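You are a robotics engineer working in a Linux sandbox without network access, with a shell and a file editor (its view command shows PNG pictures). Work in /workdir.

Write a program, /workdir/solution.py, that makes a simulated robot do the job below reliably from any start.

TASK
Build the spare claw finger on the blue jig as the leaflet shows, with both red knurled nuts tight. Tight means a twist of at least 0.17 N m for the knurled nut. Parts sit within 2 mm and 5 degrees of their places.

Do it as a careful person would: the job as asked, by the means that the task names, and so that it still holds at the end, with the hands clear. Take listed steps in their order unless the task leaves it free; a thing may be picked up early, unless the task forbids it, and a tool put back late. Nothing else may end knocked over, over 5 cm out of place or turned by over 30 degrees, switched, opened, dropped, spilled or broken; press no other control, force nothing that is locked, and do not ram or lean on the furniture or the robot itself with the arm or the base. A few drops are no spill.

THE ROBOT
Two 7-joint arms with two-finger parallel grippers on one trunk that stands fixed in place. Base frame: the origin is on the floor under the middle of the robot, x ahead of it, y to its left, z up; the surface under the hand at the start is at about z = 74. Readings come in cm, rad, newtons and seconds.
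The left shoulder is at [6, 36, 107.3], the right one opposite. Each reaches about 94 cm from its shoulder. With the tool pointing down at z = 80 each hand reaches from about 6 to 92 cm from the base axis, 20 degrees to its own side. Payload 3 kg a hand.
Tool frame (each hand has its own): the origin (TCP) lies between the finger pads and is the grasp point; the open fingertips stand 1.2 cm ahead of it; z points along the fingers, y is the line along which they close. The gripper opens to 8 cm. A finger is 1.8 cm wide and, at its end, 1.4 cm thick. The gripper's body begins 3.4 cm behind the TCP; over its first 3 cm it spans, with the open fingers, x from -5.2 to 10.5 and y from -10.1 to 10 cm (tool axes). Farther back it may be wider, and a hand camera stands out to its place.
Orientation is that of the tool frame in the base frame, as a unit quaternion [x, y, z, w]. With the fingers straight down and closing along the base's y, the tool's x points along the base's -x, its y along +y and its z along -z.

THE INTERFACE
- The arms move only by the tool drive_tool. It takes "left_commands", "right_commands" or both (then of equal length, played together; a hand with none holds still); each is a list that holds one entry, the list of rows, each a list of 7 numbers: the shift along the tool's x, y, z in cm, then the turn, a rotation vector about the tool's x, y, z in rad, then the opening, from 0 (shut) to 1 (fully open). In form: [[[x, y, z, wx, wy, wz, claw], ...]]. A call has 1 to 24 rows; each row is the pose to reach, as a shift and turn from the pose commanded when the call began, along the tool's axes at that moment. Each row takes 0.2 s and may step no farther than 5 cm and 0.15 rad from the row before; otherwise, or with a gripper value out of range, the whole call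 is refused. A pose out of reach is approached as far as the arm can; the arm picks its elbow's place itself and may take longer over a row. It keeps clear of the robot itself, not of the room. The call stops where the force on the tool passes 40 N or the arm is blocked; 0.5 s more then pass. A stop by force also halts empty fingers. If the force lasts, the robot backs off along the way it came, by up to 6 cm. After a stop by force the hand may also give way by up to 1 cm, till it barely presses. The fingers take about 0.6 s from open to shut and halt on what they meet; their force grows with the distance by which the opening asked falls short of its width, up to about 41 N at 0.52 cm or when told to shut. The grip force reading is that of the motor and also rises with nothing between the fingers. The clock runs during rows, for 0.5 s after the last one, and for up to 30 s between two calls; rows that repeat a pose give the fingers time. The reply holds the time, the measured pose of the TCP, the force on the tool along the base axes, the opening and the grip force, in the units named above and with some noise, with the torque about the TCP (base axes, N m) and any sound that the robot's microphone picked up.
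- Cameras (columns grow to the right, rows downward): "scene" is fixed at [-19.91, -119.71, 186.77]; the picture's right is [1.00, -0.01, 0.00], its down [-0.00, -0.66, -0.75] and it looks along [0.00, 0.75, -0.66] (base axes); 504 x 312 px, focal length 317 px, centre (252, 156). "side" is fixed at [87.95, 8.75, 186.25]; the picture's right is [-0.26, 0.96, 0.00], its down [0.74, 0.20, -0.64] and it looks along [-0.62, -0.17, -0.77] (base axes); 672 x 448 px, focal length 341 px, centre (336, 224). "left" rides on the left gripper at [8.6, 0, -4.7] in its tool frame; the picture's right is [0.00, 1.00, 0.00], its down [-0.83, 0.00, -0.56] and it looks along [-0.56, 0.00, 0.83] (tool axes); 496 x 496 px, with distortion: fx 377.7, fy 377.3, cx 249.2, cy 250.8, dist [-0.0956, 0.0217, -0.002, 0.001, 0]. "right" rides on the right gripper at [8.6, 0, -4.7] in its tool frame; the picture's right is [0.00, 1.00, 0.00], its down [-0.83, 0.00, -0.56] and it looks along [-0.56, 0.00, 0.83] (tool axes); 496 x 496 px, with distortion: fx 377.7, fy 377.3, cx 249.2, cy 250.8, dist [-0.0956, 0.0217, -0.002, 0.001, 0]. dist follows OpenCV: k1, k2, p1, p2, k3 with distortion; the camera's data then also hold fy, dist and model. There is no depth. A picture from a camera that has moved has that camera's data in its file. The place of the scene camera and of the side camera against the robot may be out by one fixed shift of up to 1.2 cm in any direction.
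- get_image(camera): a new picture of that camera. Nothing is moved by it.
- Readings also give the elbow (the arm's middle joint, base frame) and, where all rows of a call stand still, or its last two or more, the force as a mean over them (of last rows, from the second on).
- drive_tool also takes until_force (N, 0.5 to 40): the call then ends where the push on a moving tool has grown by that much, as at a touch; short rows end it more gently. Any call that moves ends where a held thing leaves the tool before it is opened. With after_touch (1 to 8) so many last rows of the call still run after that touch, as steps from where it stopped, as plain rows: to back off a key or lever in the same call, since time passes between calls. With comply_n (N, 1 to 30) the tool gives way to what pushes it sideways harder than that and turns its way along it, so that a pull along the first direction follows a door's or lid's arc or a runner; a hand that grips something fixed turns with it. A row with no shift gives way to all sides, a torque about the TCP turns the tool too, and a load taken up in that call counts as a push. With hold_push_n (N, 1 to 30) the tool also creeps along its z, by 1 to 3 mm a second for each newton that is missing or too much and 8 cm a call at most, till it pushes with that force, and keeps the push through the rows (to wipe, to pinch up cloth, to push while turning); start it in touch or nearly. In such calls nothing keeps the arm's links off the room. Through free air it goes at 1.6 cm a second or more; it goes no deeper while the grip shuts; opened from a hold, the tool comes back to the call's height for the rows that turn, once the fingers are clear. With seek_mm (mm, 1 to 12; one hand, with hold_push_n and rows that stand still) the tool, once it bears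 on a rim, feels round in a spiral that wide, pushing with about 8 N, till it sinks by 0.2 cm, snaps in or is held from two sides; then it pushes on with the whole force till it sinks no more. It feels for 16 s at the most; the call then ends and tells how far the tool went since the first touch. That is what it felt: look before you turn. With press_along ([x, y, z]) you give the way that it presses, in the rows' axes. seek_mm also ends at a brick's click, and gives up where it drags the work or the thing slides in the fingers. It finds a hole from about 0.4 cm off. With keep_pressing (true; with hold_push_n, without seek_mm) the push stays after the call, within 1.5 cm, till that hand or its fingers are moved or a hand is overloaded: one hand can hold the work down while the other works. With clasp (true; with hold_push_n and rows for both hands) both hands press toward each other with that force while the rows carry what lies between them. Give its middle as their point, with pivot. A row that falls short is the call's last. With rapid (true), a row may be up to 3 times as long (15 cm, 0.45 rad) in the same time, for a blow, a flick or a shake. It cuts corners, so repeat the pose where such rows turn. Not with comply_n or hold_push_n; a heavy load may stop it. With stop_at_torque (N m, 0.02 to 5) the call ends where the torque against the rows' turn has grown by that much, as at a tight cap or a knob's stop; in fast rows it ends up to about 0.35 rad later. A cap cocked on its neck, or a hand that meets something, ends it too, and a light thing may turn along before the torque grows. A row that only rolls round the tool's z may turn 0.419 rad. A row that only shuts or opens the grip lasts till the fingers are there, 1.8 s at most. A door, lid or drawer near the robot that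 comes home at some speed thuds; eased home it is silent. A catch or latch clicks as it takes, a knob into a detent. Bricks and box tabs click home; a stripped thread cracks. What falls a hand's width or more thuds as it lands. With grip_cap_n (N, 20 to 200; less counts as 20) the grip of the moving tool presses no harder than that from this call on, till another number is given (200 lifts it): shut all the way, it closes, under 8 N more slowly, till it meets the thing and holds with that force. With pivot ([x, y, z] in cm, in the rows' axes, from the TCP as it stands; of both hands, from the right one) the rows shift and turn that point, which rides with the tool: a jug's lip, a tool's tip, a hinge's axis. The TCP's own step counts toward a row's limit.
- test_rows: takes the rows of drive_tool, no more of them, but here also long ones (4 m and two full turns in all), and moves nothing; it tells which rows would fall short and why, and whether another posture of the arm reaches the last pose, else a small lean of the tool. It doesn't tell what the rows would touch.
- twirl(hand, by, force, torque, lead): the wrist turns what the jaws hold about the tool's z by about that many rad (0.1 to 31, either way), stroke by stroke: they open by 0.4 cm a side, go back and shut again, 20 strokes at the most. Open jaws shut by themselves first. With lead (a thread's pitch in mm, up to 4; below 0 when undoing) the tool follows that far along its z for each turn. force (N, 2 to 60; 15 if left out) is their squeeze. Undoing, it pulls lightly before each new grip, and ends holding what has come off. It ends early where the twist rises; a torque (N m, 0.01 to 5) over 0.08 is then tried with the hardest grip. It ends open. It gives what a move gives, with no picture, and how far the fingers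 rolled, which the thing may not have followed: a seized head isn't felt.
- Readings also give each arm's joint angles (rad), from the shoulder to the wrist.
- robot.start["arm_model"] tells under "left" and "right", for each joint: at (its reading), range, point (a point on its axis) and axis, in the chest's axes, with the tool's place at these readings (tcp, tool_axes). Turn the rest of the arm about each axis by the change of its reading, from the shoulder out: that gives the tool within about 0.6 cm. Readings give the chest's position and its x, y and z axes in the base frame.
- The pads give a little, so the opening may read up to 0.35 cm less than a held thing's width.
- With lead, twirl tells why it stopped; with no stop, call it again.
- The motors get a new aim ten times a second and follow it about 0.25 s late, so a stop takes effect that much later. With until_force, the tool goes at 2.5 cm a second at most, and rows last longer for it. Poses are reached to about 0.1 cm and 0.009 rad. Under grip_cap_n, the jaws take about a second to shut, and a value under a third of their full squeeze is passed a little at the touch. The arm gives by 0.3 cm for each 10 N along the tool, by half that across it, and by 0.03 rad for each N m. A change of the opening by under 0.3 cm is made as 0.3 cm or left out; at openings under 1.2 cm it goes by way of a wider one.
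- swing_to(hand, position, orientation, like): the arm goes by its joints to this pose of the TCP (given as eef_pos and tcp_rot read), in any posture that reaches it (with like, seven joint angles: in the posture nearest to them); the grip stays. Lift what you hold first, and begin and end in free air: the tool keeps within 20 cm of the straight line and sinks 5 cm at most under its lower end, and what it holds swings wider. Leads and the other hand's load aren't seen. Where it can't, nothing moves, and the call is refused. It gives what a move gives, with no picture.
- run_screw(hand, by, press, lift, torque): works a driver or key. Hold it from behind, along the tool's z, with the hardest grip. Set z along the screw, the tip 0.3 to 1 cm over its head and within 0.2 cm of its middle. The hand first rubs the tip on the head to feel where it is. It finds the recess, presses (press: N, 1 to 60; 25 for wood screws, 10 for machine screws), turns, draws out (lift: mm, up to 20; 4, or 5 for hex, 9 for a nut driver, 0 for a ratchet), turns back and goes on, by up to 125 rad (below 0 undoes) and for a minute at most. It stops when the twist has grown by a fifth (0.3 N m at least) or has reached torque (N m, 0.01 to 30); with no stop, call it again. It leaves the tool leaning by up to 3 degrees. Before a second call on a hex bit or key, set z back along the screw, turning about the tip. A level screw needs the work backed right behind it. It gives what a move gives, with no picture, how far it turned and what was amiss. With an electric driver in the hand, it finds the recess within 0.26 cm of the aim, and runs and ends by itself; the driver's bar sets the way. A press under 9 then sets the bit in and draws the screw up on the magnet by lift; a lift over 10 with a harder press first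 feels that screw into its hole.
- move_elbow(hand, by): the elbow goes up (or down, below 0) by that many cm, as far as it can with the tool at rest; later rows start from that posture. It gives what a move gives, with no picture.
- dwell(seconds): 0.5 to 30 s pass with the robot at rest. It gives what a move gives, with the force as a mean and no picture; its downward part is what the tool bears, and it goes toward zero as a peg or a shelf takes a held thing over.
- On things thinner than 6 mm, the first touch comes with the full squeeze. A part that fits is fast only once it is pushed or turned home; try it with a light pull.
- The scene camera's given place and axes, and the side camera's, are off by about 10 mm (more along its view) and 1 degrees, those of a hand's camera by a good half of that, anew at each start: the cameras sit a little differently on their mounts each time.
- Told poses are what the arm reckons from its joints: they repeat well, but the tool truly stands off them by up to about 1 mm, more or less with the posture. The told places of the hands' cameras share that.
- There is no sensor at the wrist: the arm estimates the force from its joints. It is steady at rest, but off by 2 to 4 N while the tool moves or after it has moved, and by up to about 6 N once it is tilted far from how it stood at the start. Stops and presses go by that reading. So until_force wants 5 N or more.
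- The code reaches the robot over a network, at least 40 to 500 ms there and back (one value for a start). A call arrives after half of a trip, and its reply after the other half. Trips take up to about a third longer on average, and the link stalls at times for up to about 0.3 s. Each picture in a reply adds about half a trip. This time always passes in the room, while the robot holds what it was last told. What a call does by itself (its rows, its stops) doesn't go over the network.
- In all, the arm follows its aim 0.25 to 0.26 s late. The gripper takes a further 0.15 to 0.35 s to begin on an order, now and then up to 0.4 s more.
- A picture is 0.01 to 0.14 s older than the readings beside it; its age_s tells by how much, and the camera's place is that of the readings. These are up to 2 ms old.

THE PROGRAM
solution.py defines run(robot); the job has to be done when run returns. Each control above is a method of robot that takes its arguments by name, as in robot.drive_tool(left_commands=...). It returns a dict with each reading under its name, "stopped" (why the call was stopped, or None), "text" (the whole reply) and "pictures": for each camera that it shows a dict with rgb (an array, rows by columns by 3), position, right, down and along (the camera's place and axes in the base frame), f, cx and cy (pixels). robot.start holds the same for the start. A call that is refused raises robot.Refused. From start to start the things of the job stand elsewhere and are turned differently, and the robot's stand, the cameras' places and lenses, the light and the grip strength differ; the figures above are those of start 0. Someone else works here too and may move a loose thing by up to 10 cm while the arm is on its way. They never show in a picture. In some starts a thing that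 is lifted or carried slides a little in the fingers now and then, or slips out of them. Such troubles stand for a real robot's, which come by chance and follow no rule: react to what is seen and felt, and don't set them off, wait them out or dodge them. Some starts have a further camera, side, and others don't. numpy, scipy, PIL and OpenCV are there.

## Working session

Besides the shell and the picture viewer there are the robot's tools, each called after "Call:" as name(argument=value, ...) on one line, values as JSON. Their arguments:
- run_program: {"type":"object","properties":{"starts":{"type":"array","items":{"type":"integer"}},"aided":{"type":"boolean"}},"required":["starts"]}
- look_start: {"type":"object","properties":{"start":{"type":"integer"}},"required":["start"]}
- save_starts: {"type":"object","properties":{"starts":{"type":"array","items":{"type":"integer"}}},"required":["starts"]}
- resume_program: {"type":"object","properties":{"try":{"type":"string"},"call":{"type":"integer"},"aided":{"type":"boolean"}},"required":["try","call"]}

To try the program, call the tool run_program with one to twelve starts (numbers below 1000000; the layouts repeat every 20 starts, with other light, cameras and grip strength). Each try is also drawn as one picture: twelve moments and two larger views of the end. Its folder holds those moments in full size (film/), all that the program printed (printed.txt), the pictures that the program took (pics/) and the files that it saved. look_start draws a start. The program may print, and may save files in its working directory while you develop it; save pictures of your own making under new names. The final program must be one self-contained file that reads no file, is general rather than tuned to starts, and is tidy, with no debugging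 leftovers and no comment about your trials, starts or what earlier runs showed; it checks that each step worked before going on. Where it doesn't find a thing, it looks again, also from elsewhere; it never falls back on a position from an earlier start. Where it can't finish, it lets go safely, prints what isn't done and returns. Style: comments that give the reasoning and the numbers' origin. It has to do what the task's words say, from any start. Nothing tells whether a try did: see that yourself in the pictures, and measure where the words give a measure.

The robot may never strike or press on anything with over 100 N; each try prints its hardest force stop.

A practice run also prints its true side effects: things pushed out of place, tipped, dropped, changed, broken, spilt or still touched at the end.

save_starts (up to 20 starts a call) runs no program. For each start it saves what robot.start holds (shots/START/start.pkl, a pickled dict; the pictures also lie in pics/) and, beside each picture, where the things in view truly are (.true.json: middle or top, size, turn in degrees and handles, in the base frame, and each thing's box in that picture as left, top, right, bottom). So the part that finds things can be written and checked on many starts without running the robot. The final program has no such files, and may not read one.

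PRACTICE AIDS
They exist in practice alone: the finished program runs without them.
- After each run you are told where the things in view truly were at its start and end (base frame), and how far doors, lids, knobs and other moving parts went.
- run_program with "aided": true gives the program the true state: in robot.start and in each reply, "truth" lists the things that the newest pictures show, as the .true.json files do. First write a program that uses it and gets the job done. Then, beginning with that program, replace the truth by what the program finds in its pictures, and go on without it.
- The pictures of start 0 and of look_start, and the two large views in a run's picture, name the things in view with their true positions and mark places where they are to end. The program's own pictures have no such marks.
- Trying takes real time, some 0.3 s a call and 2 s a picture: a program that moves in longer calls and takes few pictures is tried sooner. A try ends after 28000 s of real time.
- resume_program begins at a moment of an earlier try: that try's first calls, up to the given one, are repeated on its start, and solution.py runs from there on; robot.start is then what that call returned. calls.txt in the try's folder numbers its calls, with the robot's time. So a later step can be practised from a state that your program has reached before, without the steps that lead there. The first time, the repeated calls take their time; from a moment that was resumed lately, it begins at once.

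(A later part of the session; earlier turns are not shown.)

```bash
cd /workdir; sed -n 1,400p src/i_job.py
```

```text
# ---------------------------------------------------------------------------
# The job
# ---------------------------------------------------------------------------
# The leaflet's steps: each part with its place over the jig's frame (a plate: its upper face).
STEPS = ([("bolt", (*socket, 4.0)) for socket in SOCKETS] + [("plate", (0, 0, 2.8))]
         + [("spacer", (*socket, 3.8)) for socket in SOCKETS]
         + [("roller", (*ROLLER_POST, 3.8)), ("bushing", (*BUSHING_POST, 3.8)), ("plate", (0, 0, 5.2))]
         + [("nut", (*socket, 5.95)) for socket in SOCKETS])
BOLT_TIP = 6.0
SQUEEZE = 32  # N; under a cap the jaws close gently
SEATED = 0.15  # sockets are 0.4 deep, 0.1 of it chamfer, and pins 0.35 long: what has missed its hole stops higher
NUT_TRAVEL = 0.63  # from its first touch on the tip to the plate
STROKE = 4.5  # of the wrist, which has 5.7 rad
TIGHT, AIM = 0.17, 0.25  # N m: the twist asked for, and with a reserve for the noise of the reading
SLIP = 0.008  # N m for each newton of squeeze: the twist at which the pads slip on the knurl
PATIENCE = 40  # rounds without a further step done
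RAILS_TOP = TABLE + 2.1
PLATE_GRIP = np.array([1.26, -0.6, -0.05])  # on the plate's bar, near its centre of mass
# Where the small parts lie, where the plates, and where the table is free, from the jig.
PARTS_AREA, PLATES_AREA, FREE_AREA = np.array([(-2.0, -26, 0), (-3, 27, 0), (-12, 0, 0)])


class Job:
    def __init__(self, robot):
        self.robot = robot
        self.left, self.right = Arm(robot, "left"), Arm(robot, "right")
        self.jig = self.board = None
        self.clutter = Clutter()
        self.loose, self.plates = [], []  # where parts were seen last
        self.stale = True  # whether the loose parts have to be searched for anew
        self.failures = 0  # how many rounds in a row have ended in a setback
        self.decoys = []  # finds that a close look did not bear out
        self.bad_grips = []  # tool poses at which a grip has failed
        self.rests = []  # where plates lay on their rails
        self.unsure = set()  # steps whose part is in its place, but has yet to be seen there
        self.done, self.tight = set(), set()  # finished steps; those whose nut has withstood the twist
        self.pulls = Counter()  # how often a step's nut has been pulled at
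        self.dice = np.random.default_rng(0)
        self.doubt = False  # whether something may have happened to what is built

    # -- what is where ------------------------------------------------------
    def seat(self, step, arm=None):
        """The pose that a step's part is to have, as that arm reckons it."""
        return placed(self.jig, STEPS[step][1]) + (arm.bias if arm else 0), self.jig[1]

    def built(self):
        return [(STEPS[step][0], self.seat(step)) for step in sorted(self.done | self.unsure)]

    def scene(self, without=None, small_parts=True):
        """The heights of all that is known, but for one loose part."""
        if self.jig is None:
            return None
        scene = Scene(self.jig, self.board, self.clutter.heights)
        for part in self.built() + self.loose + [("plate", pose) for pose in self.plates]:
            kind, pose = part
            if kind == "plate":
                scene.add(placed(pose, lifted(PLATE, 0)), convex=False)
            elif small_parts and part is not without:
                for hull in part_hulls(kind):
                    scene.add(placed(pose, hull))
        return scene

    def ground(self):
        """The heights of what a loose part may rest on."""
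        return self.scene(small_parts=False)

    def park(self, arm):
        middle = self.jig[0][1] if self.jig else 0
        goal = np.array([42, middle + arm.sign * 40, TABLE + 24]), upright_tool(-arm.sign * np.pi / 2)
        route = arm.off(goal)[0] > 3 and arm.route(goal, self.scene())
        if route:
            arm.go(*route)
        elif route is None:
            # Without a straight way the arm has to swing there.
            arm.follow([arm.aloft(arm.pose, SWING_HEIGHT)])
        if arm.pose[0][2] > CRUISE + 6 and (route is None or abs(arm.joints - NEUTRAL).max() > 1):
            arm.swing(goal)
        if arm.off(goal)[0] > 3:
            raise Setback(f"the {arm.side} hand cannot get away")

    def use(self, arm):
        """Get the other arm out of this one's way."""
        self.park(self.left if arm is self.right else self.right)
        return arm

    def views_from(self, arm, poses):
        """A picture from each of the poses that the arm can get to."""
        views, scene = [], self.scene()
        arm.opening = 8.0
        for pose in poses:
            route = arm.route(pose, scene)
            if route:
                arm.go(*route)
                views.append(arm.look())
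        return views

    def revealing(self, views):
        """The pictures, made ready for finding loose parts, which may have fallen on the jig."""
        for view in views:
            reveal_metal(view, self.jig, self.built())
        return views

    def find_the_jig(self):
        arm = self.use(self.left)
        for y in (5, 30, -15):
            for view in self.views_from(arm, [viewpoint((58, y, TABLE), 0, 42, -0.15)]):
                jig = find_jig(view, np.array([58, y, TABLE]), 30, np.radians(np.arange(0, 360, 3)))
                if jig:
                    self.jig = jig
                    self.clutter.note([view], jig)
                    return
        raise Setback("the jig is not to be seen")

    def calibrate(self, arm):
        """Measure the camera's mount and the jig from four sides, at different leans and distances."""
        self.use(arm)
        aims = ((0, 0, 25, (0, 0)), (50, 0, 22, (0, 0)), (-70, 0.35, 24, (0, 3)), (-130, 0, 22, (0, -3)))
        views = self.views_from(arm, [viewpoint(self.jig[0] + (*aside, 1), arm.sign * np.radians(yaw), distance, pitch)
                                      for yaw, pitch, distance, aside in aims])
        found = calibrate(views, self.jig)
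        if found is None:
            raise Setback("the jig's edges could not be measured")
        arm.mount, jig = found
        if arm is self.right:
            self.left.bias = self.jig[0] - jig[0]
        self.jig, arm.bias = jig, np.zeros(3)
        for view in views:
            view.pose = nudged(view.told, arm.mount)
        self.clutter.note(views, jig)

    def follow_jig(self, arm, views):
        """The jig lies loose, so a push may slide it. A shift within the error of measuring counts by a third."""
        before = self.jig[0] + arm.bias, self.jig[1]
        now = track_jig(views, before, covered=len(self.done) > 1)
        if now is None:
            return
        step = np.r_[local(before, now[0]), turn_vector(before[1].T @ now[1])]
        slid = np.linalg.norm(placed(now, lifted(SOCKETS, 0)) - placed(before, lifted(SOCKETS, 0)), axis=1).max() > 0.13
        trace_log("jig", step[:2], np.degrees(step[5]), slid)
        self.jig = nudged(self.jig, step * (1 if slid else 0.3))

    def lost(self, why):
        """The setback that a part is not where it was thought to be."""
        self.stale, self.plates = True, []
        return Setback(why)

    def slack(self):
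        """By how much a part may match its outline worse than usual: it may lie where it shows badly."""
        return np.clip(0.05 * (self.failures - 1), 0, 0.15)

    def survey(self, kind):
        """Look for all small parts that are still to be built in: round their board first, then further.

        After a setback it looks from other sides.
        """
        arm, self.loose = self.use(self.right), []
        posts = [("post", (placed(self.jig, (*post, 1.8)), None)) for post, _ in POSTS]
        wanted = Counter(name for name, _ in STEPS if name != "plate") - Counter(name for name, _ in self.built())
        aims = [(np.radians(yaw + (0, 28, -25)[self.failures % 3]), distance, pitch)
                for yaw, distance, pitch in ((110, 31, -0.1), (50, 34, 0.45), (0, 32, 0.1), (-55, 32, 0.1))]
        for area in (PARTS_AREA, (-7, -3, 0), PARTS_AREA + (-8, -10, 0), PARTS_AREA + (6, -6, 0), (-5, 18, 0)):
            middle = self.jig[0] + area
            views = self.revealing(self.views_from(arm, [viewpoint(middle, *aim) for aim in aims]))
            if len(views) < 2:
                continue
            if area is PARTS_AREA:
                self.clutter.note(views, self.jig)
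                self.board = find_board(views, middle) or self.board
            found = find_parts(views, wanted, middle, 22, self.ground(),
                               self.built() + self.loose + self.decoys + posts, self.slack())
            self.loose, wanted = self.loose + found, wanted - Counter(name for name, _ in found)
            trace_log("survey", *(f"{name} {pose[0]}" for name, pose in found), dict(wanted), views=views)
            if not wanted:
                break
        if not any(name == kind for name, _ in self.loose):
            self.decoys = []
            raise Setback(f"no {kind} is to be seen")
        self.stale = False

    def close_views(self, centre, count=3):
        """Pictures of a spot from about 17 cm, slanting by 45 degrees and from different sides."""
        arm, scene = self.right, self.scene()
        arm.opening = 8.0

        def spot(yaw):
            axes = arm.leaning(centre) @ upright_tool(yaw)
            return arm.aloft((centre + 3.3 * axes[:, 0], axes))

        def allowed(pose):
            return arm.allows(pose) and scene.room(placed(pose, arm.points()), 0.6) > 0.3

        now = arm.angles(arm.pose)[5]
        fans = [np.radians(last - 80 * np.arange(count)) for last in range(180, 20, -30)]
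        fan = max(fans, key=lambda yaws: sum(allowed(spot(yaw)) for yaw in yaws))
        nearest_first = fan if abs(fan[0] - now) < abs(fan[-1] - now) else fan[::-1]
        views = self.views_from(arm, filter(allowed, map(spot, nearest_first)))
        if not views:
            raise self.lost("the hand cannot get near enough to look")
        return views

    def locate(self, kind):
        """A loose part of this kind as it lies now, with its close views."""
        self.use(self.right)
        if self.stale or not any(name == kind for name, _ in self.loose):
            self.survey(kind)
        # What lies on or before the jig comes first; else what stands highest, as it would be in the way.
        part = max((part for part in self.loose if part[0] == kind),
                   key=lambda part: part[1][0][2] + 10 * (abs(part[1][0][1] - self.jig[0][1]) < 10))
        self.decoys.append(part)
        views = self.revealing(self.close_views(part[1][0]))
        self.loose = [other for other in self.loose if other is not part]
        if self.board:
            share, board = fit_board(views, self.board, (5, 2))
            self.board = board if share > 0.35 else self.board
        score, pose = refine_part(kind, views, part[1][0], self.ground())
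        trace_log("locate", kind, score, pose, views=views)
        if score < ENOUGH[kind] - self.slack():
            raise self.lost(f"the {kind} is not where it was seen")
        self.decoys.pop()
        self.loose.append((kind, pose))
        return self.loose[-1], views

    def seen_in_place(self, step, arm):
        """The pose of a step's part by two close pictures, or None if it is not at or over its place."""
        kind = STEPS[step][0]
        if kind == "plate":
            views = self.views_from(arm, [viewpoint(self.seat(step)[0], arm.sign * np.radians(yaw), 21)
                                          for yaw in (-90, -20)])
        else:
            views = self.close_views(self.seat(step)[0], 2)
        self.follow_jig(arm, views)
        seat = self.seat(step, arm)
        if kind == "plate":
            score, pose = fit_plate(views, seat, reaches=(16, 8, 4, 2))
        else:
            patches = [Patch(view, kind, seat[0], 2.6, None, 40) for view in views]
            score, pose = fit_outline(patches, seat, [0.1, 0.1, 0.2, 0.05, 0.05, 0.01], [0.2, 0.1, 0.05, 0, 0, 0])
        trace_log("sits", kind, score, pose[0] - seat[0], np.degrees(np.arccos(min(1, pose[1][2, 2]))), views=views, seat=seat)
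        return pose if score > 0.42 else None

    # -- taking and holding -------------------------------------------------
    def close_on(self, arm, kind, pose, width):
        """Shut the fingers on a part that has this pose and is this wide between them."""
        opening = arm.opening
        arm.set_fingers(0, grip_cap_n=SQUEEZE)
        arm.held_width, arm.refusals = width, 0
        if not arm.holds():
            width = arm.width
            arm.set_fingers(opening)
            raise self.lost(f"the fingers shut to {width:.2f} cm, which is not the {kind}'s width")
        arm.kind, arm.held = kind, (local(arm.pose, pose[0]), arm.pose[1].T @ pose[1])
        if kind != "plate":
            # The pads have pushed the part to their middle and squared it.
            axis = arm.held[1][:, 2]
            square = turn(np.cross(axis, unit(axis * ((0, 1, 0) if abs(axis[1]) > 0.7 else (1, 0, 1)))))
            arm.held = arm.held[0] * (1, 0, 1), square @ arm.held[1]

    def check_hold(self, arm):
        if not arm.holds():
            raise self.lost(f"the {arm.kind} has slipped in the {arm.side} hand")

    def drag(self, arm, kind, pose, scene):
        """Draw a part 4 cm toward the open under the shut fingertips, which grip better than the table does."""
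        corners, stages = placed(pose, corners_of(kind)), np.linspace(0, 4, 9)[:, None, None]
        # It presses on the plate's bar; on a small part's highest spot, or else near that.
        depth = corners[:, 2].max() - corners[:, 2]
        tops = (placed(pose, PLATE_GRIP + lattice([0], [0, 2.5, -2.5], [0])) if kind == "plate"
                else [corners[depth < 0.1].mean(0), *self.dice.permutation(corners[depth < 0.5])[:10]])
        arm.set_fingers(0)

        def crowding(way):
            """With a share of chance in it, so that a second try differs from the first."""
            end = tops[0] + 4 * way
            return (scene.at(end, 1.5) + scene.at(end, 3.5)
                    + 0.1 * np.linalg.norm(end - self.jig[0] - FREE_AREA) + self.dice.uniform(0, 0.4))

        sunk, points = min(0, scene.room(corners, -0.2)), arm.points()
        ways = [way for way in lifted(CIRCLE, 0) if scene.room(corners + stages * way, -0.2).min() > sunk - 0.25]
        ways.sort(key=crowding)
        for top, way, yaw in product(tops, ways, self.dice.permutation(ANGLES)):
            axes = arm.leaning(top) @ upright_tool(yaw)
            tool = backed((top, axes), 1.2)
            route = (arm.allows(tool) and scene.room(placed(tool, points) + stages * way, 0.2).min() > 0.05
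                     and arm.route(raised(tool, 1.5), scene, (tool[0] + 4 * way, axes)))
            if route:
                arm.go(*route)
                arm.feel(raised(tool, -0.4), 0.1)
                trace_log("drag", kind, top - pose[0], way, np.degrees(yaw), arm.pose[0] - tool[0])
                # Aiming 0.15 below the touch gives a push of about 5 N; a much greater one means that it is jammed.
                pressing = raised(arm.pose, -0.15)
                arm.follow([pressing, (pressing[0] + 4 * way, axes)], 0.25, until_force=3 * TOUCH)
                break
        raise self.lost(f"the fingers cannot get round the {kind}")

    def pick(self, part, views):
        """Take a loose part with the right hand. Returns what is to be done with it."""
        arm, (kind, pose) = self.right, part
        scene, ground = self.scene(), self.ground()

        def untried(grip):
            """No grip within 4 mm and 18 degrees of this one has failed."""
            return not any(np.linalg.norm(grip.tool[0] - at) < 0.4 and np.sum(grip.tool[1] * axes) > 2.9
                           for at, axes in self.bad_grips)

        for _, grip in zip(range(25), filter(untried, grips(arm, kind, pose, self.scene(without=part)))):
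            arm.opening = grip.opening
            route = arm.route(backed(grip.tool, 3.5), scene, grip.tool)
            if route:
                break
        else:
            self.bad_grips = []
            return self.drag(arm, kind, pose, self.scene(without=part))
        trace_log("grip", grip.then, grip.opening, grip.tool)
        arm.go(*route)
        # A last look shows whether the part is still there, and is the most exact one.
        patches = [Patch(view, kind, pose[0], 2.6, ground, 40) for view in views + self.revealing([arm.look()])]
        rise, swing = (1e-3, 1e-4) if pose[1][2, 2] > 0.999 else (0.2, 0.1)
        _, now = fit_outline(patches, pose, [0.2, 0.2, rise, swing, swing, 0.2], [0] * 4)
        trace_log("last look", agreement(patches[-1:], now), now[0] - pose[0])
        if agreement(patches[-1:], now) < 0.7 * ENOUGH[kind] - self.slack():
            raise self.lost(f"the {kind} has been moved")
        self.bad_grips.append(grip.tool)
        tool = grip.tool[0] + (now[0] - pose[0]) * (1, 1, 0), grip.tool[1]
        arm.settle(backed(tool, 3.0))
        short = arm.feel(tool, 0.25)
        if short > 0.35:
            raise self.lost(f"the fingers met something {short:.1f} cm before the {kind}")
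        if np.linalg.norm((arm.pose[0] - tool[0])[:2]) > 0.1:
            arm.settle((np.r_[tool[0][:2], arm.pose[0][2]], tool[1]))
        trace_log("at grip", short, arm.pose[0] - tool[0])
        if grip.top @ now[1][:, 2] < 0:
            now = now[0], now[1] @ DOWN
        self.close_on(arm, kind, now, grip.width)
        self.bad_grips, self.loose = [], [other for other in self.loose if other is not part]
        arm.go(raised(arm.pose, 1.5), stride=0.5)
        return grip.then

    def inspect(self, arm):
        """See whether the held part has slid or swung in the fingers. Returns the picture."""
        self.check_hold(arm)
        view = arm.look()
        pose = placed(view.tool, arm.held[0]), view.tool[1] @ arm.held[1]
        if arm.kind == "plate":
            score, now = fit_held_plate(view, pose)
        elif arm.kind == "bolt":
            ways = np.array([view.tool[1][:, 1], pose[1][:, 2], UP])
            shifts = lattice(np.linspace(-0.15, 0.15, 13), np.linspace(-0.9, 0.9, 61), 0) @ ways
            score, now = fit_bolt_edges([view], pose, shifts)
            slide = local(pose, now[0])[2] - 0.05  # its rounded edges make it look that much shorter
            now = pose[0] + pose[1][:, 2] * slide * (abs(slide) > 0.13), now[1]
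            trace_log("slide", slide)
        else:
            score, now = fit_held(arm.kind, view, pose)
        held = local(view.tool, now[0]), view.tool[1].T @ now[1]
        trace_log("inspect", arm.kind, score, arm.held[0], held[0] - arm.held[0], np.degrees(turn_vector(held[1] @ arm.held[1].T)), view=view, held=arm.held)
        if score > 0.4:
            arm.held = held
        return view

    def put_down(self, arm):
        """Set the held part on a free spot before the jig: upright if the hand can lean that far, else flat."""
        kind, scene = arm.kind, self.scene()
        scene.add(placed(self.jig, lifted(box(-25, 15, 13, 45), 2.6)))  # the plates' board
        spots = self.jig[0] + FREE_AREA + lattice([0, -3], [-2, 2, -6, 5], [0])
        spot = min(spots, key=lambda spot: [round(float(scene.at(spot, margin)), 1) for margin in (3.5, 5.5)])

        def lowered(yaw, lean):
            tool = tool_for(arm.held, spot, yaw, lean)
            return raised(tool, TABLE - placed(tool, arm.points())[:, 2].min())

        def sound(tool):
            """The fingers have room to open, and the part is at most 3 mm over the table."""
            return (scene.room(placed(raised(tool, 0.2), hand_points(arm.width + 1.2, arm.width)), 0.35) > 0.1
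                    and placed(tool, placed(arm.held, corners_of(kind)))[:, 2].min() < TABLE + 0.3)

        leans = [*np.radians(np.arange(0, MAY_LEAN[kind] + 1, 5)), np.pi / 2, abs(pitch_of(arm.held))]
        for lean, yaw in product(leans, -arm.sign * np.radians([180, 135, 90, 45, 0])):
            tool = lowered(yaw, lean)
            route = sound(tool) and arm.route(arm.aloft(tool), scene, tool)
            if route:
                arm.go(*route)
                self.inspect(arm)
                tool = lowered(yaw, lean)
                break
        else:
            tool = lowered(-arm.sign * np.pi / 2, abs(pitch_of(arm.held)))
            arm.travel(arm.aloft(tool), scene)
        arm.go(raised(tool, 1.0), stride=2)
        arm.feel(raised(tool, -0.5), 0.1)
        trace_log("put down", np.degrees([lean, yaw]), arm.pose[0] - tool[0])
        self.loose.append((kind, (placed(arm.pose, arm.held[0]), arm.pose[1] @ arm.held[1])))
        arm.let_go(1.2)
        arm.go(backed(arm.pose, 3), stride=1)

    def hand_over(self):
        """Pass the part to the left hand, which takes it by its top."""
        giver, taker, kind, scene = self.right, self.left, self.right.kind, self.scene()
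        # Both hands lean alike. On a nut the fingers cross, since its knurl has room for no two pads in line.
```

```bash
cd /workdir; sed -n 400,762p src/i_job.py
```

```text
        # Both hands lean alike. On a nut the fingers cross, since its knurl has room for no two pads in line.
        lean = max(pitch_of(giver.held) % (2 * np.pi), np.pi / 2) / 2
        offering = np.array([44, self.jig[0][1] - 4, TABLE]), turn([lean, 0, 0]) @ upright_tool(np.pi / 2)
        giver.travel(giver.aloft(offering, CRUISE + 1), scene)
        self.inspect(giver)
        centre = placed(giver.pose, giver.held[0]) + taker.bias
        top = giver.pose[1] @ giver.held[1][:, 2]
        axes = turn([np.arctan2(-top[1], top[2]), 0, 0]) @ upright_tool(0 if kind == "nut" else -np.pi / 2)
        # The taker's fingertips stay 3 mm from the giver's pads.
        reach = 0.95 if kind == "nut" else 1.2 + 0.9 + 0.3 + giver.held[0][0]
        taking = centre - axes[:, 2] * reach, axes
        taker.opening = WIDTH[kind] + 1.6
        taker.travel(backed(taking, 8), scene)
        taker.go(backed(taking, 2.5), stride=1.5)
        taker.settle(backed(taking, 2.5))
        short = taker.feel(taking, 0.2)
        trace_log("hand over", short, reach, np.degrees(lean), top)
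        try:
            if short > 0.4:
                raise Setback("the hands met while passing")
            self.close_on(taker, kind, (centre, giver.pose[1] @ giver.held[1]), WIDTH[kind])
        except Setback:
            taker.go(backed(taker.pose, 8), stride=2)
            raise
        giver.let_go(1.6)
        giver.go(backed(giver.pose, 7), stride=1.5)
        self.park(giver)

    # -- building in --------------------------------------------------------
    def lower(self, arm, tool, free, search, twist):
        """Bring the held part down to the pose `tool`; it may meet something from `free` above that on.

        Where it stops too high, it is rubbed round in a spiral of radius `search`, twisting to and fro.
        Aiming 0.25 below the touch gives a push of about 8 N, as the arm gives 0.3 cm for 10 N.
        """
        def touch():
            arm.feel(raised(tool, -0.35))
            self.check_hold(arm)
            trace_log("touch", arm.pose[0] - tool[0])
            return arm.pose[0][2] - tool[0][2]

        # A spacer that has missed its bolt stops 3 cm too high, so it has a wider margin.
        seated = 1.0 if arm.kind == "spacer" else SEATED
        arm.go(raised(tool, free + 0.6), stride=1.5)
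        arm.settle(raised(tool, free + 0.4))
        high = touch()
        for _ in range(3):
            if high < seated:
                break
            spiral = [(tool[0] + (radius * np.cos(0.9 * row), radius * np.sin(0.9 * row), high - 0.25),
                       yawed(twist * np.sin(row * np.pi / 9)) @ tool[1])
                      for row, radius in enumerate(np.linspace(0.03, search, 19))]
            arm.drive(arm.steps(spiral + [raised(tool, high - by) for by in (0.3, 0.35, 0.35, 0, 0)]))
            high, before = touch(), high
            # A clear drop shows that it has gone in, even if it has slid a little in the fingers.
            if high > before - 0.15 or high < 2 * SEATED:
                return high < seated or high < before - 0.15
        return high < seated

    def insert(self, step):
        """Put the part in the right hand in its place."""
        arm, scene, (kind, place) = self.right, self.scene(), STEPS[step]

        def tool_at(yaw):
            seat = self.seat(step)[0] + UP * (NUT_TRAVEL - 0.05) * (kind == "nut")
            tool = tool_for(arm.held, seat, yaw)
            if kind == "bolt":
                # The corners of the socket's hexagon lie along the jig's x.
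                corner = self.jig[1].T @ tool[1] @ arm.held[1][:, 0]
                tool = tool_for(arm.held, seat, yaw - wrapped(np.arctan2(corner[1], corner[0]), np.pi / 3))
            return tool

        # With the camera on the far side, the jig and the plain table are behind the part in the picture.
        # A nut starts with the wrist wound up for its first turn.
        yaws = np.radians([180, 150, 120, 90, 0, 30, -30, 60])
        for yaw in [arm.middle_yaw(self.seat(step)[0]) + STROKE / 2] if kind == "nut" else yaws:
            tool = tool_at(yaw)
            clear = scene.room(placed(tool, hand_points(arm.width + 0.9, arm.width)), 0.2) > 0
            route = (clear or kind in ("spacer", "nut")) and arm.route(arm.aloft(tool), scene, tool)
            if route:
                break
        else:
            raise Setback(f"the {kind} cannot be built in as it is held")
        for search in (0.13, 0.22, 0.3):
            arm.go(*route)
            if arm.cramped():
                # In such a posture the arm is off its reckoning by up to 2 mm more.
                arm.go(arm.aloft(route[-1], SWING_HEIGHT))
                arm.swing(arm.pose)
                arm.go(route[-1])
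            self.follow_jig(arm, [self.inspect(arm)])
            free = BOLT_TIP - place[2] + 1.0 if kind == "spacer" else 0.45
            if self.lower(arm, tool_at(yaw), free, search, 1.3 * search if kind == "bolt" else 0):
                break
            route = [arm.aloft(arm.pose)]
        else:
            raise Setback(f"the {kind} does not go in")
        self.unsure.add(step)
        if kind == "nut":
            # Lifting it from now on would lift the whole work. A first turn under a push starts the thread.
            arm.kind = None
            arm.roll(STROKE, hold_push_n=TOUCH)
            self.tighten(step, NUT_TRAVEL - PITCH * STROKE / (2 * np.pi))
        else:
            arm.let_go(0.9)
        arm.go(raised(arm.pose, 3.5), stride=0.7)

    def nut_grip(self, step, high):
        """The tool pose for turning a nut that is so high over its seat: deep on the knurl."""
        seat = self.seat(step)[0]
        return seat + UP * (0.78 + max(0, high)), upright_tool(self.right.middle_yaw(seat) + 1)

    def tighten(self, step, high):
        """Run the nut that the fingers are round down its thread and pull it tight. Ends with open fingers.

        The nut counts as tight only if, gripped anew, it withstands a twist without turning. Of a
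        twist near that of slipping the wrist reads only 70 % for sure. So with a weak grip the proof
        is made with less, and then the nut is pulled at until the pads have slipped again and again.
        """
        arm = self.right
        arm.set_fingers(0, grip_cap_n=200)
        most = SLIP * arm.squeeze
        trace_log("squeeze", arm.squeeze)
        arm.set_fingers(WIDTH["nut"] + 0.9)
        self.pulls[step] += 1

        def twirl(by, torque):
            arm.go(self.nut_grip(step, high))
            arm.settle(self.nut_grip(step, high))
            return arm.twirl(by, torque)

        for _ in range(5):
            rolled, met = twirl(np.clip(2 * np.pi * high / PITCH + 4, 4, 15), AIM)
            high -= PITCH * rolled / (2 * np.pi)
            if met or high < -0.03:
                rolled, withstood = twirl(3, min(TIGHT, 0.7 * most))
                if withstood and rolled < 1.5 and most > TIGHT:
                    for _ in range(3):
                        met = met or twirl(4, AIM)[1]
                    return self.tight.add(step)
        raise Setback("the nut does not get tight")

    def build_part(self, step):
        """One round for a small part: it is built in, or brought into a state from which it can be."""
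        then = self.pick(*self.locate(STEPS[step][0]))
        if then == BUILD:
            self.insert(step)
        elif then == PASS:
            self.hand_over()
            self.put_down(self.left)
        else:
            self.put_down(self.right)

    # -- the plates ---------------------------------------------------------
    def plates_round(self, area):
        """The plates near a place that are not built in."""
        middle = self.jig[0] + area
        views = self.views_from(self.use(self.left), [viewpoint(middle, np.radians(yaw), 32, pitch)
                                                      for yaw, pitch in ((0, 0.2), (-90, 0.4))])
        self.clutter.note(views, self.jig)
        return [pose for pose in find_plates(views, middle, 22)
                if all(np.linalg.norm(pose[0] - seat[0]) > 0.35 for _, seat in self.built())]

    def take_plate(self, pose):
        """Take the plate that was seen at this pose by its bar, as deep as the room under it allows."""
        arm, views = self.use(self.left), []
        self.plates = [other for other in self.plates if other is not pose]
        scene, arm.opening = self.scene(), WIDTH["plate"] + 1.8

        def tool_over(plate, yaw):
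            tool = placed(plate, PLATE_GRIP), plate[1] @ upright_tool(yaw)
            return raised(tool, max(0, 0.08 - scene.room(placed(tool, hand_points(arm.opening)[len(BODY):]), 0.2)))

        yaw = next((yaw for yaw in (-np.pi / 2, np.pi / 2) if arm.allows(tool_over(pose, yaw))), -np.pi / 2)
        for above in (13, 4.5):
            arm.travel(raised(tool_over(pose, yaw), above), scene)
            views.append(arm.look())
            share, pose = fit_plate(views, pose, reaches=(20, 10, 4, 2))
            pose = levelled(views, pose)
            trace_log("plate", share, pose, views=views)
            if min(share, fit_plate(views[-1:], pose, reaches=(2,))[0]) < 0.4:
                self.plates = []
                raise Setback("the plate has been moved")
        tool = tool_over(pose, yaw)
        # The fingertips have to reach 2 mm down the plate's edges.
        if local(pose, backed(tool, -1.2)[0])[2] > -0.2 or self.failures % 3 == 2 and pose[0][2] < RAILS_TOP:
            return self.drag(arm, "plate", pose, scene)
        arm.settle(raised(tool, 2.0))
        short = arm.feel(tool, 0.25)
        trace_log("at grip", short, arm.pose[0] - tool[0])
        if short > 0.9:
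            self.plates = []
            raise Setback("the fingers met something beside the plate")
        self.close_on(arm, "plate", pose, WIDTH["plate"])
        arm.go(raised(arm.pose, 1.5), stride=0.5)
        return pose

    def carrying_plate_at(self, pose):
        """The pose of the left tool at which its plate has this pose."""
        axes = pose[1] @ self.left.held[1].T
        return pose[0] - axes @ self.left.held[0], axes

    def put_plate_down(self, arm):
        """Lay the held plate back on its rails."""
        free = [rest for rest in self.rests if all(np.linalg.norm(rest[0] - pose[0]) > 3 for pose in self.plates)]
        rest = free[-1] if free else (placed(self.jig, FREE_AREA + UP * PLATE_THICK), self.jig[1])
        arm.travel(arm.aloft(self.carrying_plate_at(rest)), self.scene())
        self.inspect(arm)
        arm.go(raised(self.carrying_plate_at(rest), 1.2), stride=2)
        arm.feel(raised(self.carrying_plate_at(rest), -0.4))
        self.plates.append((placed(arm.pose, arm.held[0]), arm.pose[1] @ arm.held[1]))
        arm.let_go(1.2)
        arm.go(raised(arm.pose, 3), stride=1)

    def build_plate(self, step):
        """One round for a plate."""
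        arm = self.left
        for area in (PLATES_AREA, (-5, 8, 0), PLATES_AREA + (-6, 12, 0)):
            self.plates = self.plates or self.plates_round(area)
        if not self.plates:
            raise Setback("no plate is to be seen")
        pose = self.take_plate(self.plates[-1])
        if abs(pose[0][2] - RAILS_TOP - PLATE_THICK) < 0.3 and pose[1][2, 2] > 0.999:
            self.rests.append(pose)
        scene = self.scene()
        for search in (0.13, 0.22, 0.3):
            # Before the jig the plain table is behind the plate in the picture.
            seat = self.seat(step, arm)
            arm.travel(arm.aloft(self.carrying_plate_at((placed(seat, (-10, 0, 0)), seat[1]))), scene)
            self.inspect(arm)
            if placed(arm.held, PLATE_GRIP * (1, 1, 0))[2] > 0.6:
                # It hangs by the fingertips; from the rails it can be gripped deeper.
                return self.put_plate_down(arm)
            arm.travel(arm.aloft(self.carrying_plate_at(seat)), scene)
            if self.lower(arm, self.carrying_plate_at(seat), BOLT_TIP + PLATE_THICK - STEPS[step][1][2], search, 0.008):
                break
        else:
            raise Setback("the plate does not go over the bolts")
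        self.unsure.add(step)
        arm.let_go(1.2)
        arm.go(raised(arm.pose, 3), stride=1)

    # -- the whole ----------------------------------------------------------
    def confirm(self, step):
        """Count a step as done if its part is seen to sit; else get ready to do it again.

        The limits are the job's 2 mm and 5 degrees, less where the pictures allow it, more where they do not.
        """
        kind = STEPS[step][0]
        arm = self.use(self.left if kind == "plate" else self.right)
        pose, seat = self.seen_in_place(step, arm), self.seat(step, arm)
        high = pose[0][2] - seat[0][2] if pose else np.inf
        square = (pose and np.linalg.norm((pose[0] - seat[0])[:2]) < 0.3
                  and pose[1][2, 2] > np.cos(np.radians(2.5 if kind == "plate" else 8)))
        # A nut that is down but gives no proof must not keep the other one waiting for ever.
        if square and -0.35 < high < 0.2 and (kind != "nut" or step in self.tight or self.pulls[step] > 2):
            self.unsure.remove(step)
            self.done.add(step)
        elif square and kind == "nut" and high < NUT_TRAVEL + 0.2:
            arm.opening = WIDTH["nut"] + 0.9
            arm.travel(raised(self.nut_grip(step, high), 2.5), self.scene())
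            if arm.feel(self.nut_grip(step, high), 0.25) > 0.4:
                raise Setback("the fingers do not get round the nut")
            self.tighten(step, high)
            arm.go(raised(arm.pose, 3.5), stride=0.7)
        else:
            self.unsure.remove(step)
            self.tight.discard(step)
            self.doubt = True
            if pose is None:
                raise self.lost(f"the {kind} is not in its place")
            if kind == "plate":
                self.take_plate(pose)
            else:
                self.loose.append((kind, pose))
            raise Setback(f"the {kind} does not sit well")

    def audit(self):
        """After a mishap: find the jig anew, clear a stray plate away, and look again at what stands free."""
        arm = self.use(self.left)
        views = self.views_from(arm, [viewpoint(self.jig[0], np.radians(yaw), 30, 0.2) for yaw in (-90, 0)])
        for view in views if track_jig(views, self.jig, True) is None else ():
            yaws = turn_vector(self.jig[1])[2] + np.radians(np.arange(-40, 40))
            self.jig = find_jig(view, self.jig[0], 20, yaws) or self.jig
        self.follow_jig(arm, views)
        trace_log("audit", views=views)
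        for pose in find_plates(views, self.jig[0], 22):
            if (np.linalg.norm(pose[0] - self.jig[0]) < 17
                    and all(np.linalg.norm(pose[0] - seat[0]) > 0.5 for kind, seat in self.built() if kind == "plate")):
                self.take_plate(pose)
                return self.put_plate_down(arm)
        covered = max((step for step in self.done if STEPS[step][0] == "plate"), default=-1)
        free = {step for step in self.done if step > covered}
        self.done, self.unsure, self.doubt = self.done - free, self.unsure | free, False

    def recover(self, stuck):
        """Lift both hands clear, ease the arms' postures where needed, and set down what the hands still hold."""
        for arm in (self.left, self.right):
            if arm.kind:
                arm.read(self.robot.dwell(seconds=0.5))
                arm.held_width = arm.width
                if arm.width < 0.15 or arm.refusals > 2:
                    # What has been lost may have fallen on the work.
                    self.doubt, self.stale, self.plates = True, True, []
                    if arm.width >= 0.15:
                        # It cannot be carried to its spot, so it is set down where it is.
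                        arm.feel(raised(arm.pose, TABLE - arm.pose[0][2]), 0.4)
                    arm.let_go()
            elif arm.opening == 0 and arm.width >= 0.15:
                # This may be a nut on its thread.
                arm.let_go()
            if arm.off(arm.aloft(arm.pose))[0] > 0.1:
                arm.follow([arm.aloft(arm.pose)], stride=1)
        for arm in (self.left, self.right):
            arm.refusals += 1
            if arm.cramped() or stuck:
                self.park(arm)
        for arm in (self.left, self.right):
            if arm.kind:
                self.use(arm)
                (self.put_plate_down if arm.kind == "plate" else self.put_down)(arm)

    def advance(self):
        """Do the next thing that is needed."""
        if self.jig is None:
            self.find_the_jig()
        elif self.right.bias is None:
            self.calibrate(self.left if self.left.bias is None else self.right)
        elif self.doubt:
            self.audit()
        elif self.unsure:
            for step in sorted(self.unsure):
                self.confirm(step)
        else:
            step = min(set(range(len(STEPS))) - self.done)
            (self.build_plate if STEPS[step][0] == "plate" else self.build_part)(step)

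    def attempt(self, action, stuck):
        """Whether an action went through, begun with empty hands in free air."""
        try:
            self.recover(stuck)
            action()
            return True
        except (Setback, self.robot.Refused) as why:
            print("Setback:", why)
            return False

    def run(self):
        most = idle = 0
        while len(self.done) < len(STEPS) and idle < PATIENCE:
            trace_round(self)
            self.failures = 0 if self.attempt(self.advance, self.failures > 1) else self.failures + 1
            most, idle = (len(self.done), 0) if len(self.done) > most else (most, idle + 1)
        for _ in range(5):
            if self.attempt(lambda: self.park(self.left), False) and self.attempt(lambda: self.park(self.right), False):
                break
        missing = [kind if step not in self.done else "tightening a nut" for step, (kind, _) in enumerate(STEPS)
                   if step not in (self.done & self.tight if kind == "nut" else self.done)]
        print("Not done: " + ", ".join(missing) if missing else "The finger is built and both nuts are tight.")


def run(robot):
    Job(robot).run()
```

```bash
cd /workdir; cat src/f_scene.py; diff src/d_jig.py src_038/d_jig.py; diff src/i_job.py src_038/i_job.py; ls runs/041_start129; cat runs/041_start129/printed.txt | uniq -c | head -60
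```

```text
# ---------------------------------------------------------------------------
# The table as a map of heights
# ---------------------------------------------------------------------------
class Scene:
    """How high things stand on the table, in cells of 1 mm."""
    CELL, CORNER, SHAPE = 0.1, np.array([20, -60]), (750, 1300)

    def __init__(self, jig, board=None, clutter=None):
        self.height, self.middle = np.full(self.SHAPE, TABLE, np.float32), jig[0]
        if clutter is not None:
            self.height += clutter
        self.add(placed(jig, lifted(JIG_BLUE, JIG_TOP + 0.06)))
        for post, radius in POSTS:
            self.add(placed(jig, lifted(post + radius * CIRCLE, POST_TOP)))
        if board is not None:
            self.add(placed(board, lifted(BOARD, BOARD_TOP)))
            for block in BLOCKS:
                self.add(placed(board, lifted(block, BLOCK_TOP)))
            for peg in PEGS:
                self.add(placed(board, lifted(peg + 0.3 * CIRCLE, PEG_TOP)))

    def add(self, points, convex=True):
        """Raise the map under these points, to the highest of them."""
        cells = ((points[:, :2] - self.CORNER) / self.CELL)[:, ::-1].round().astype(np.int32)
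        under = np.zeros(self.height.shape, np.uint8)
        cv2.fillPoly(under, [cv2.convexHull(cells) if convex else cells], 1)
        np.maximum(self.height, points[:, 2].max(), out=self.height, where=under > 0)
        self.grown = {}

    def at(self, points, margin=0.0):
        """The greatest height within `margin` of each point; the least, for a margin below 0."""
        if margin not in self.grown:
            size = 2 * round(abs(margin) / self.CELL) + 1
            disc = cv2.getStructuringElement(cv2.MORPH_ELLIPSE if size < 20 else cv2.MORPH_RECT, (size, size))
            self.grown[margin] = (cv2.dilate if margin > 0 else cv2.erode)(self.height, disc)
        cells = np.clip(((points[..., :2] - self.CORNER) / self.CELL + 0.5).astype(int), 0,
                        np.array(self.height.shape) - 1)
        return self.grown[margin][cells[..., 0], cells[..., 1]]

    def room(self, points, margin):
        """How far the points could sink before one comes within `margin` of something's side or top."""
        return (points[..., 2] - self.at(points, margin)).min(-1)

    def searchable(self, points):
        """Whether these points are clear of the clutter's foot and of the table's edges, which look like steel.

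        Only the clutter is 9 cm high. The table ends 28 cm before the jig and 46 cm beside it.
        """
        ahead, aside = np.moveaxis((points - self.middle)[..., :2], -1, 0)
        return (self.at(points, 4.2) < TABLE + 9) & (ahead > -25.5) & (abs(aside) < 44)

    def bears(self, corners):
        """1 if a part with these corners rests on something, less if it is sunk in it or afloat, 0 at the clutter."""
        misfit = max(-self.room(corners, -0.3), self.room(corners, 0.3), 0.2) - 0.2
        return float(self.searchable(corners.mean(0))) / (1 + (misfit / 0.7) ** 2)

    def hides(self, view, pixels, centre):
        """Which of these pixels show something that stands before a part at `centre`."""
        hidden, eye, rays = np.zeros(len(pixels), bool), view.pose[0], view.rays(pixels)
        for z in self.at(centre) + np.arange(0.2, 2.6, 0.35):
            points = eye + rays * ((z - eye[2]) / np.minimum(rays[:, 2:], -0.02))
            hidden |= (self.at(points) > z) & ((points - centre)[:, :2] @ (eye - centre)[:2] > 0)
        return hidden


class Clutter:
    """What stands behind the work, such as the leaflet.

    That is whatever is over 4 cm wide and is not wood in any picture. Only its
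    foot is seen for sure, so it is taken to rise steeply from there.
    """

    def __init__(self):
        ticks = [corner + np.arange(0, size * Scene.CELL, 0.5) for corner, size in zip(Scene.CORNER, Scene.SHAPE)]
        self.grid = lifted(np.stack(np.meshgrid(*ticks, indexing="ij"), -1), TABLE)
        self.foreign, self.seen, self.heights = 0, 1e-3, None

    def note(self, views, jig):
        foreign, seen = summed(views, "foreign", self.grid)
        self.foreign, self.seen = self.foreign + foreign, self.seen + seen
        behind = (self.grid[..., 0] > jig[0][0] + 7) & (abs(self.grid[..., 1] - jig[0][1]) < 45)
        foot = cv2.morphologyEx(np.uint8((self.foreign / self.seen > 0.8) & behind), cv2.MORPH_CLOSE, np.ones((3, 3)))
        foot = cv2.morphologyEx(foot, cv2.MORPH_OPEN, cv2.getStructuringElement(cv2.MORPH_ELLIPSE, (9, 9)))
        # Behind its foot it hides the table, so it may go on there.
        foot = cv2.dilate(np.maximum.accumulate(foot, 0), np.ones((3, 3)))
        rise = np.minimum(foot * 1.0 + 1.5 * cv2.distanceTransform(foot, cv2.DIST_L2, 3), 30)
        self.heights = cv2.resize(rise.astype(np.float32), Scene.SHAPE[::-1])


def reveal_metal(view, jig, built):
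    """Mend a picture's maps of steel and brass, which mirror the jig and so take on its colours.

    On the bare jig all counts as metal that is not of the colour that belongs there.
    Posts, built-in parts and the seams between the areas tell nothing.
    """
    blue, yellow, plate, standing = 1, 2, 3, 4
    flats = [(blue, placed(jig, rim(JIG_BLUE, JIG_TOP)[0])), (yellow, placed(jig, rim(JIG_YELLOW, JIG_TOP)[0]))]
    flats += [(plate, placed(pose, rim(PLATE, -0.2)[0])) for kind, pose in built if kind == "plate"]
    hulls = [placed(jig, hull_points(JIG_TOP, POST_TOP, radius) + (*post, 0)) for post, radius in POSTS]
    hulls += [placed(pose, hull) for kind, pose in built if kind != "plate" for hull in part_hulls(kind)]
    areas = np.zeros(view.rgb.shape[:2], np.uint8)
    for area, points in flats:
        cv2.fillPoly(areas, [view.project(points).round().astype(np.int32)], area)
    for points in hulls:
        cv2.fillConvexPoly(areas, cv2.convexHull(view.project(points).round().astype(np.int32)), standing)
    unsure = (areas == standing) | (cv2.morphologyEx(areas, cv2.MORPH_GRADIENT, np.ones((5, 5))) > 0)
    red, _, cold = cv2.GaussianBlur(view.rgb, (0, 0), 0.8).transpose(2, 0, 1)
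    warmth, hue = (red - cold) / (red + cold + 10), view["tone"][..., 1]
    for kind, area in product(("bolt", "bushing"), (blue, yellow)):
        bare = (areas == area) & (view["clear"] > 0)
        if bare.any():
            metal = ramp(warmth[bare] / (np.median(warmth[bare]) + 1e-6), 0.65, 0.35)
            if (kind, area) == ("bushing", yellow):
                metal = np.maximum(metal, ramp(np.median(hue[bare]) - hue[bare], 0.05, 0.11))
            view[kind][bare] = metal
        view[kind][unsure] = np.nan


def likely_places(views, kind, middle, half, scene):
    """Places, best first, at which all pictures show a small spot of the part's colour."""
    ticks = np.arange(-half, half, 0.35)
    # Of a standing bolt only the thread at its tip may show.
    heights = (0.5, 1.1, 1.7, 2.3) + (3.5,) * (kind == "bolt")
    grid = lattice(ticks + middle[0], ticks + middle[1], heights).reshape(len(ticks), -1, 3)
    grid[..., 2] += scene.at(grid)
    total, count = 0, 0
    for view in views:
        scale = view.focal[0] / np.linalg.norm(view.on_plane([view.centre], TABLE)[0] - view.pose[0])
        colour = np.nan_to_num(view[kind]) * view["clear"]
        spots = cv2.GaussianBlur(colour, (0, 0), 0.5 * scale) - 1.5 * cv2.GaussianBlur(colour, (0, 0), 1.8 * scale)
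        pixels = view.project(grid)
        seen = sample(view["clear"], pixels, 0)
        total, count = total + seen * np.sqrt(np.clip(sample(spots, pixels), 0, 0.3)), count + seen
    score = total / (count + 0.5) * (count > 1.5) * scene.searchable(grid)
    strong = score > 0.14
    grid, score = grid[strong], score[strong]
    while len(score) and score.max() > 0:
        best = grid[score.argmax()]
        yield np.r_[best[:2], min(best[2], scene.at(best) + 2.3)]
        score[np.linalg.norm((grid - best) * (1, 1, 0.3), axis=1) < 1.6] = 0


# The least agreement that counts as a find. Steel mirrors the wood, so a bolt shows only in part.
ENOUGH = {"nut": 0.6, "roller": 0.6, "bushing": 0.55, "spacer": 0.55, "bolt": 0.4}


def find_parts(views, wanted, middle, half, scene, known, slack):
    """Up to wanted[kind] loose parts of each kind, as (kind, pose), none of them where a `known` one is.

    The clearest colours come first, since a roller may also pass for a bushing. `slack` lowers the demands.
    """
    parts = list(known)

    def free(centre):
        return all(np.linalg.norm(centre - pose[0]) > 1.1 for _, pose in parts)

    for kind in filter(wanted.get, ENOUGH):
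        places, fits = filter(free, likely_places(views, kind, middle, half, scene)), []
        for _, centre in zip(range(2 * wanted[kind] + 12), places):
            if all(np.linalg.norm(centre - pose[0]) > 1.8 or score < ENOUGH[kind] for score, pose in fits):
                fits.append(fit_part(kind, views, centre, scene))
            if sum(score > ENOUGH[kind] + 0.2 for score, _ in fits) >= wanted[kind]:
                break
        most = len(parts) + wanted[kind]
        for score, pose in sorted(fits, key=lambda found: -found[0]):
            if score > ENOUGH[kind] - slack and free(pose[0]) and len(parts) < most:
                parts.append((kind, pose))
    return parts[len(known):]
183,196d182
< def fit_held_plate(view, pose):
<     """(score, pose) of a plate in the fingers that was gripped at this pose.
< 
<     It may have slid along its bar or down the pads, or swung about them. Such a pose has to suit clearly better.
<     """
<     fits = []
<     for along, down, swing in product((0, -0.8, 0.8, -1.6, 1.6, -2.4, 2.4), (0, 0.7), (0, -0.2, 0.2)):
<         start = placed(view.tool, (along, 0, down)), view.tool[1] @ turn([0, swing, 0])
<         start = placed(start, local(view.tool, pose[0])), start[1] @ view.tool[1].T @ pose[1]
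<         score, now = fit_plate([view], start, (0.2, 0.4, 0.1, 0.03, 0.01, 0.02), (30, 15, 8, 4, 2))
<         fits.append((score - 0.1 * bool(along or down or swing) - 0.03 * (bool(down) + bool(swing)), now))
<     return max(fits, key=lambda fit: fit[0])
< 
< 
346c346
<             score, now = fit_held_plate(view, pose)
---
>             score, now = fit_plate([view], pose, (0.2, 0.4, 0.1, 0.03, 0.01, 0.02), (30, 15, 8, 4, 2))
calls.txt
film
film.png
pics
printed.txt
solution.py
      1 Setback: the nut is not where it was seen
     10 Setback: the fingers cannot get round the nut
      1 Setback: the nut is not where it was seen
     22 Setback: the fingers cannot get round the nut
      1 Setback: no nut is to be seen
      1 Setback: the fingers cannot get round the nut
      1 Setback: the nut is not where it was seen
      1 Setback: the fingers cannot get round the nut
      1 Setback: no nut is to be seen
      3 Setback: the fingers cannot get round the nut
      1 Setback: the nut is not where it was seen
      8 Setback: the fingers cannot get round the nut
      1 Setback: no nut is to be seen
     22 Setback: the fingers cannot get round the nut
      1 Not done: nut
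```

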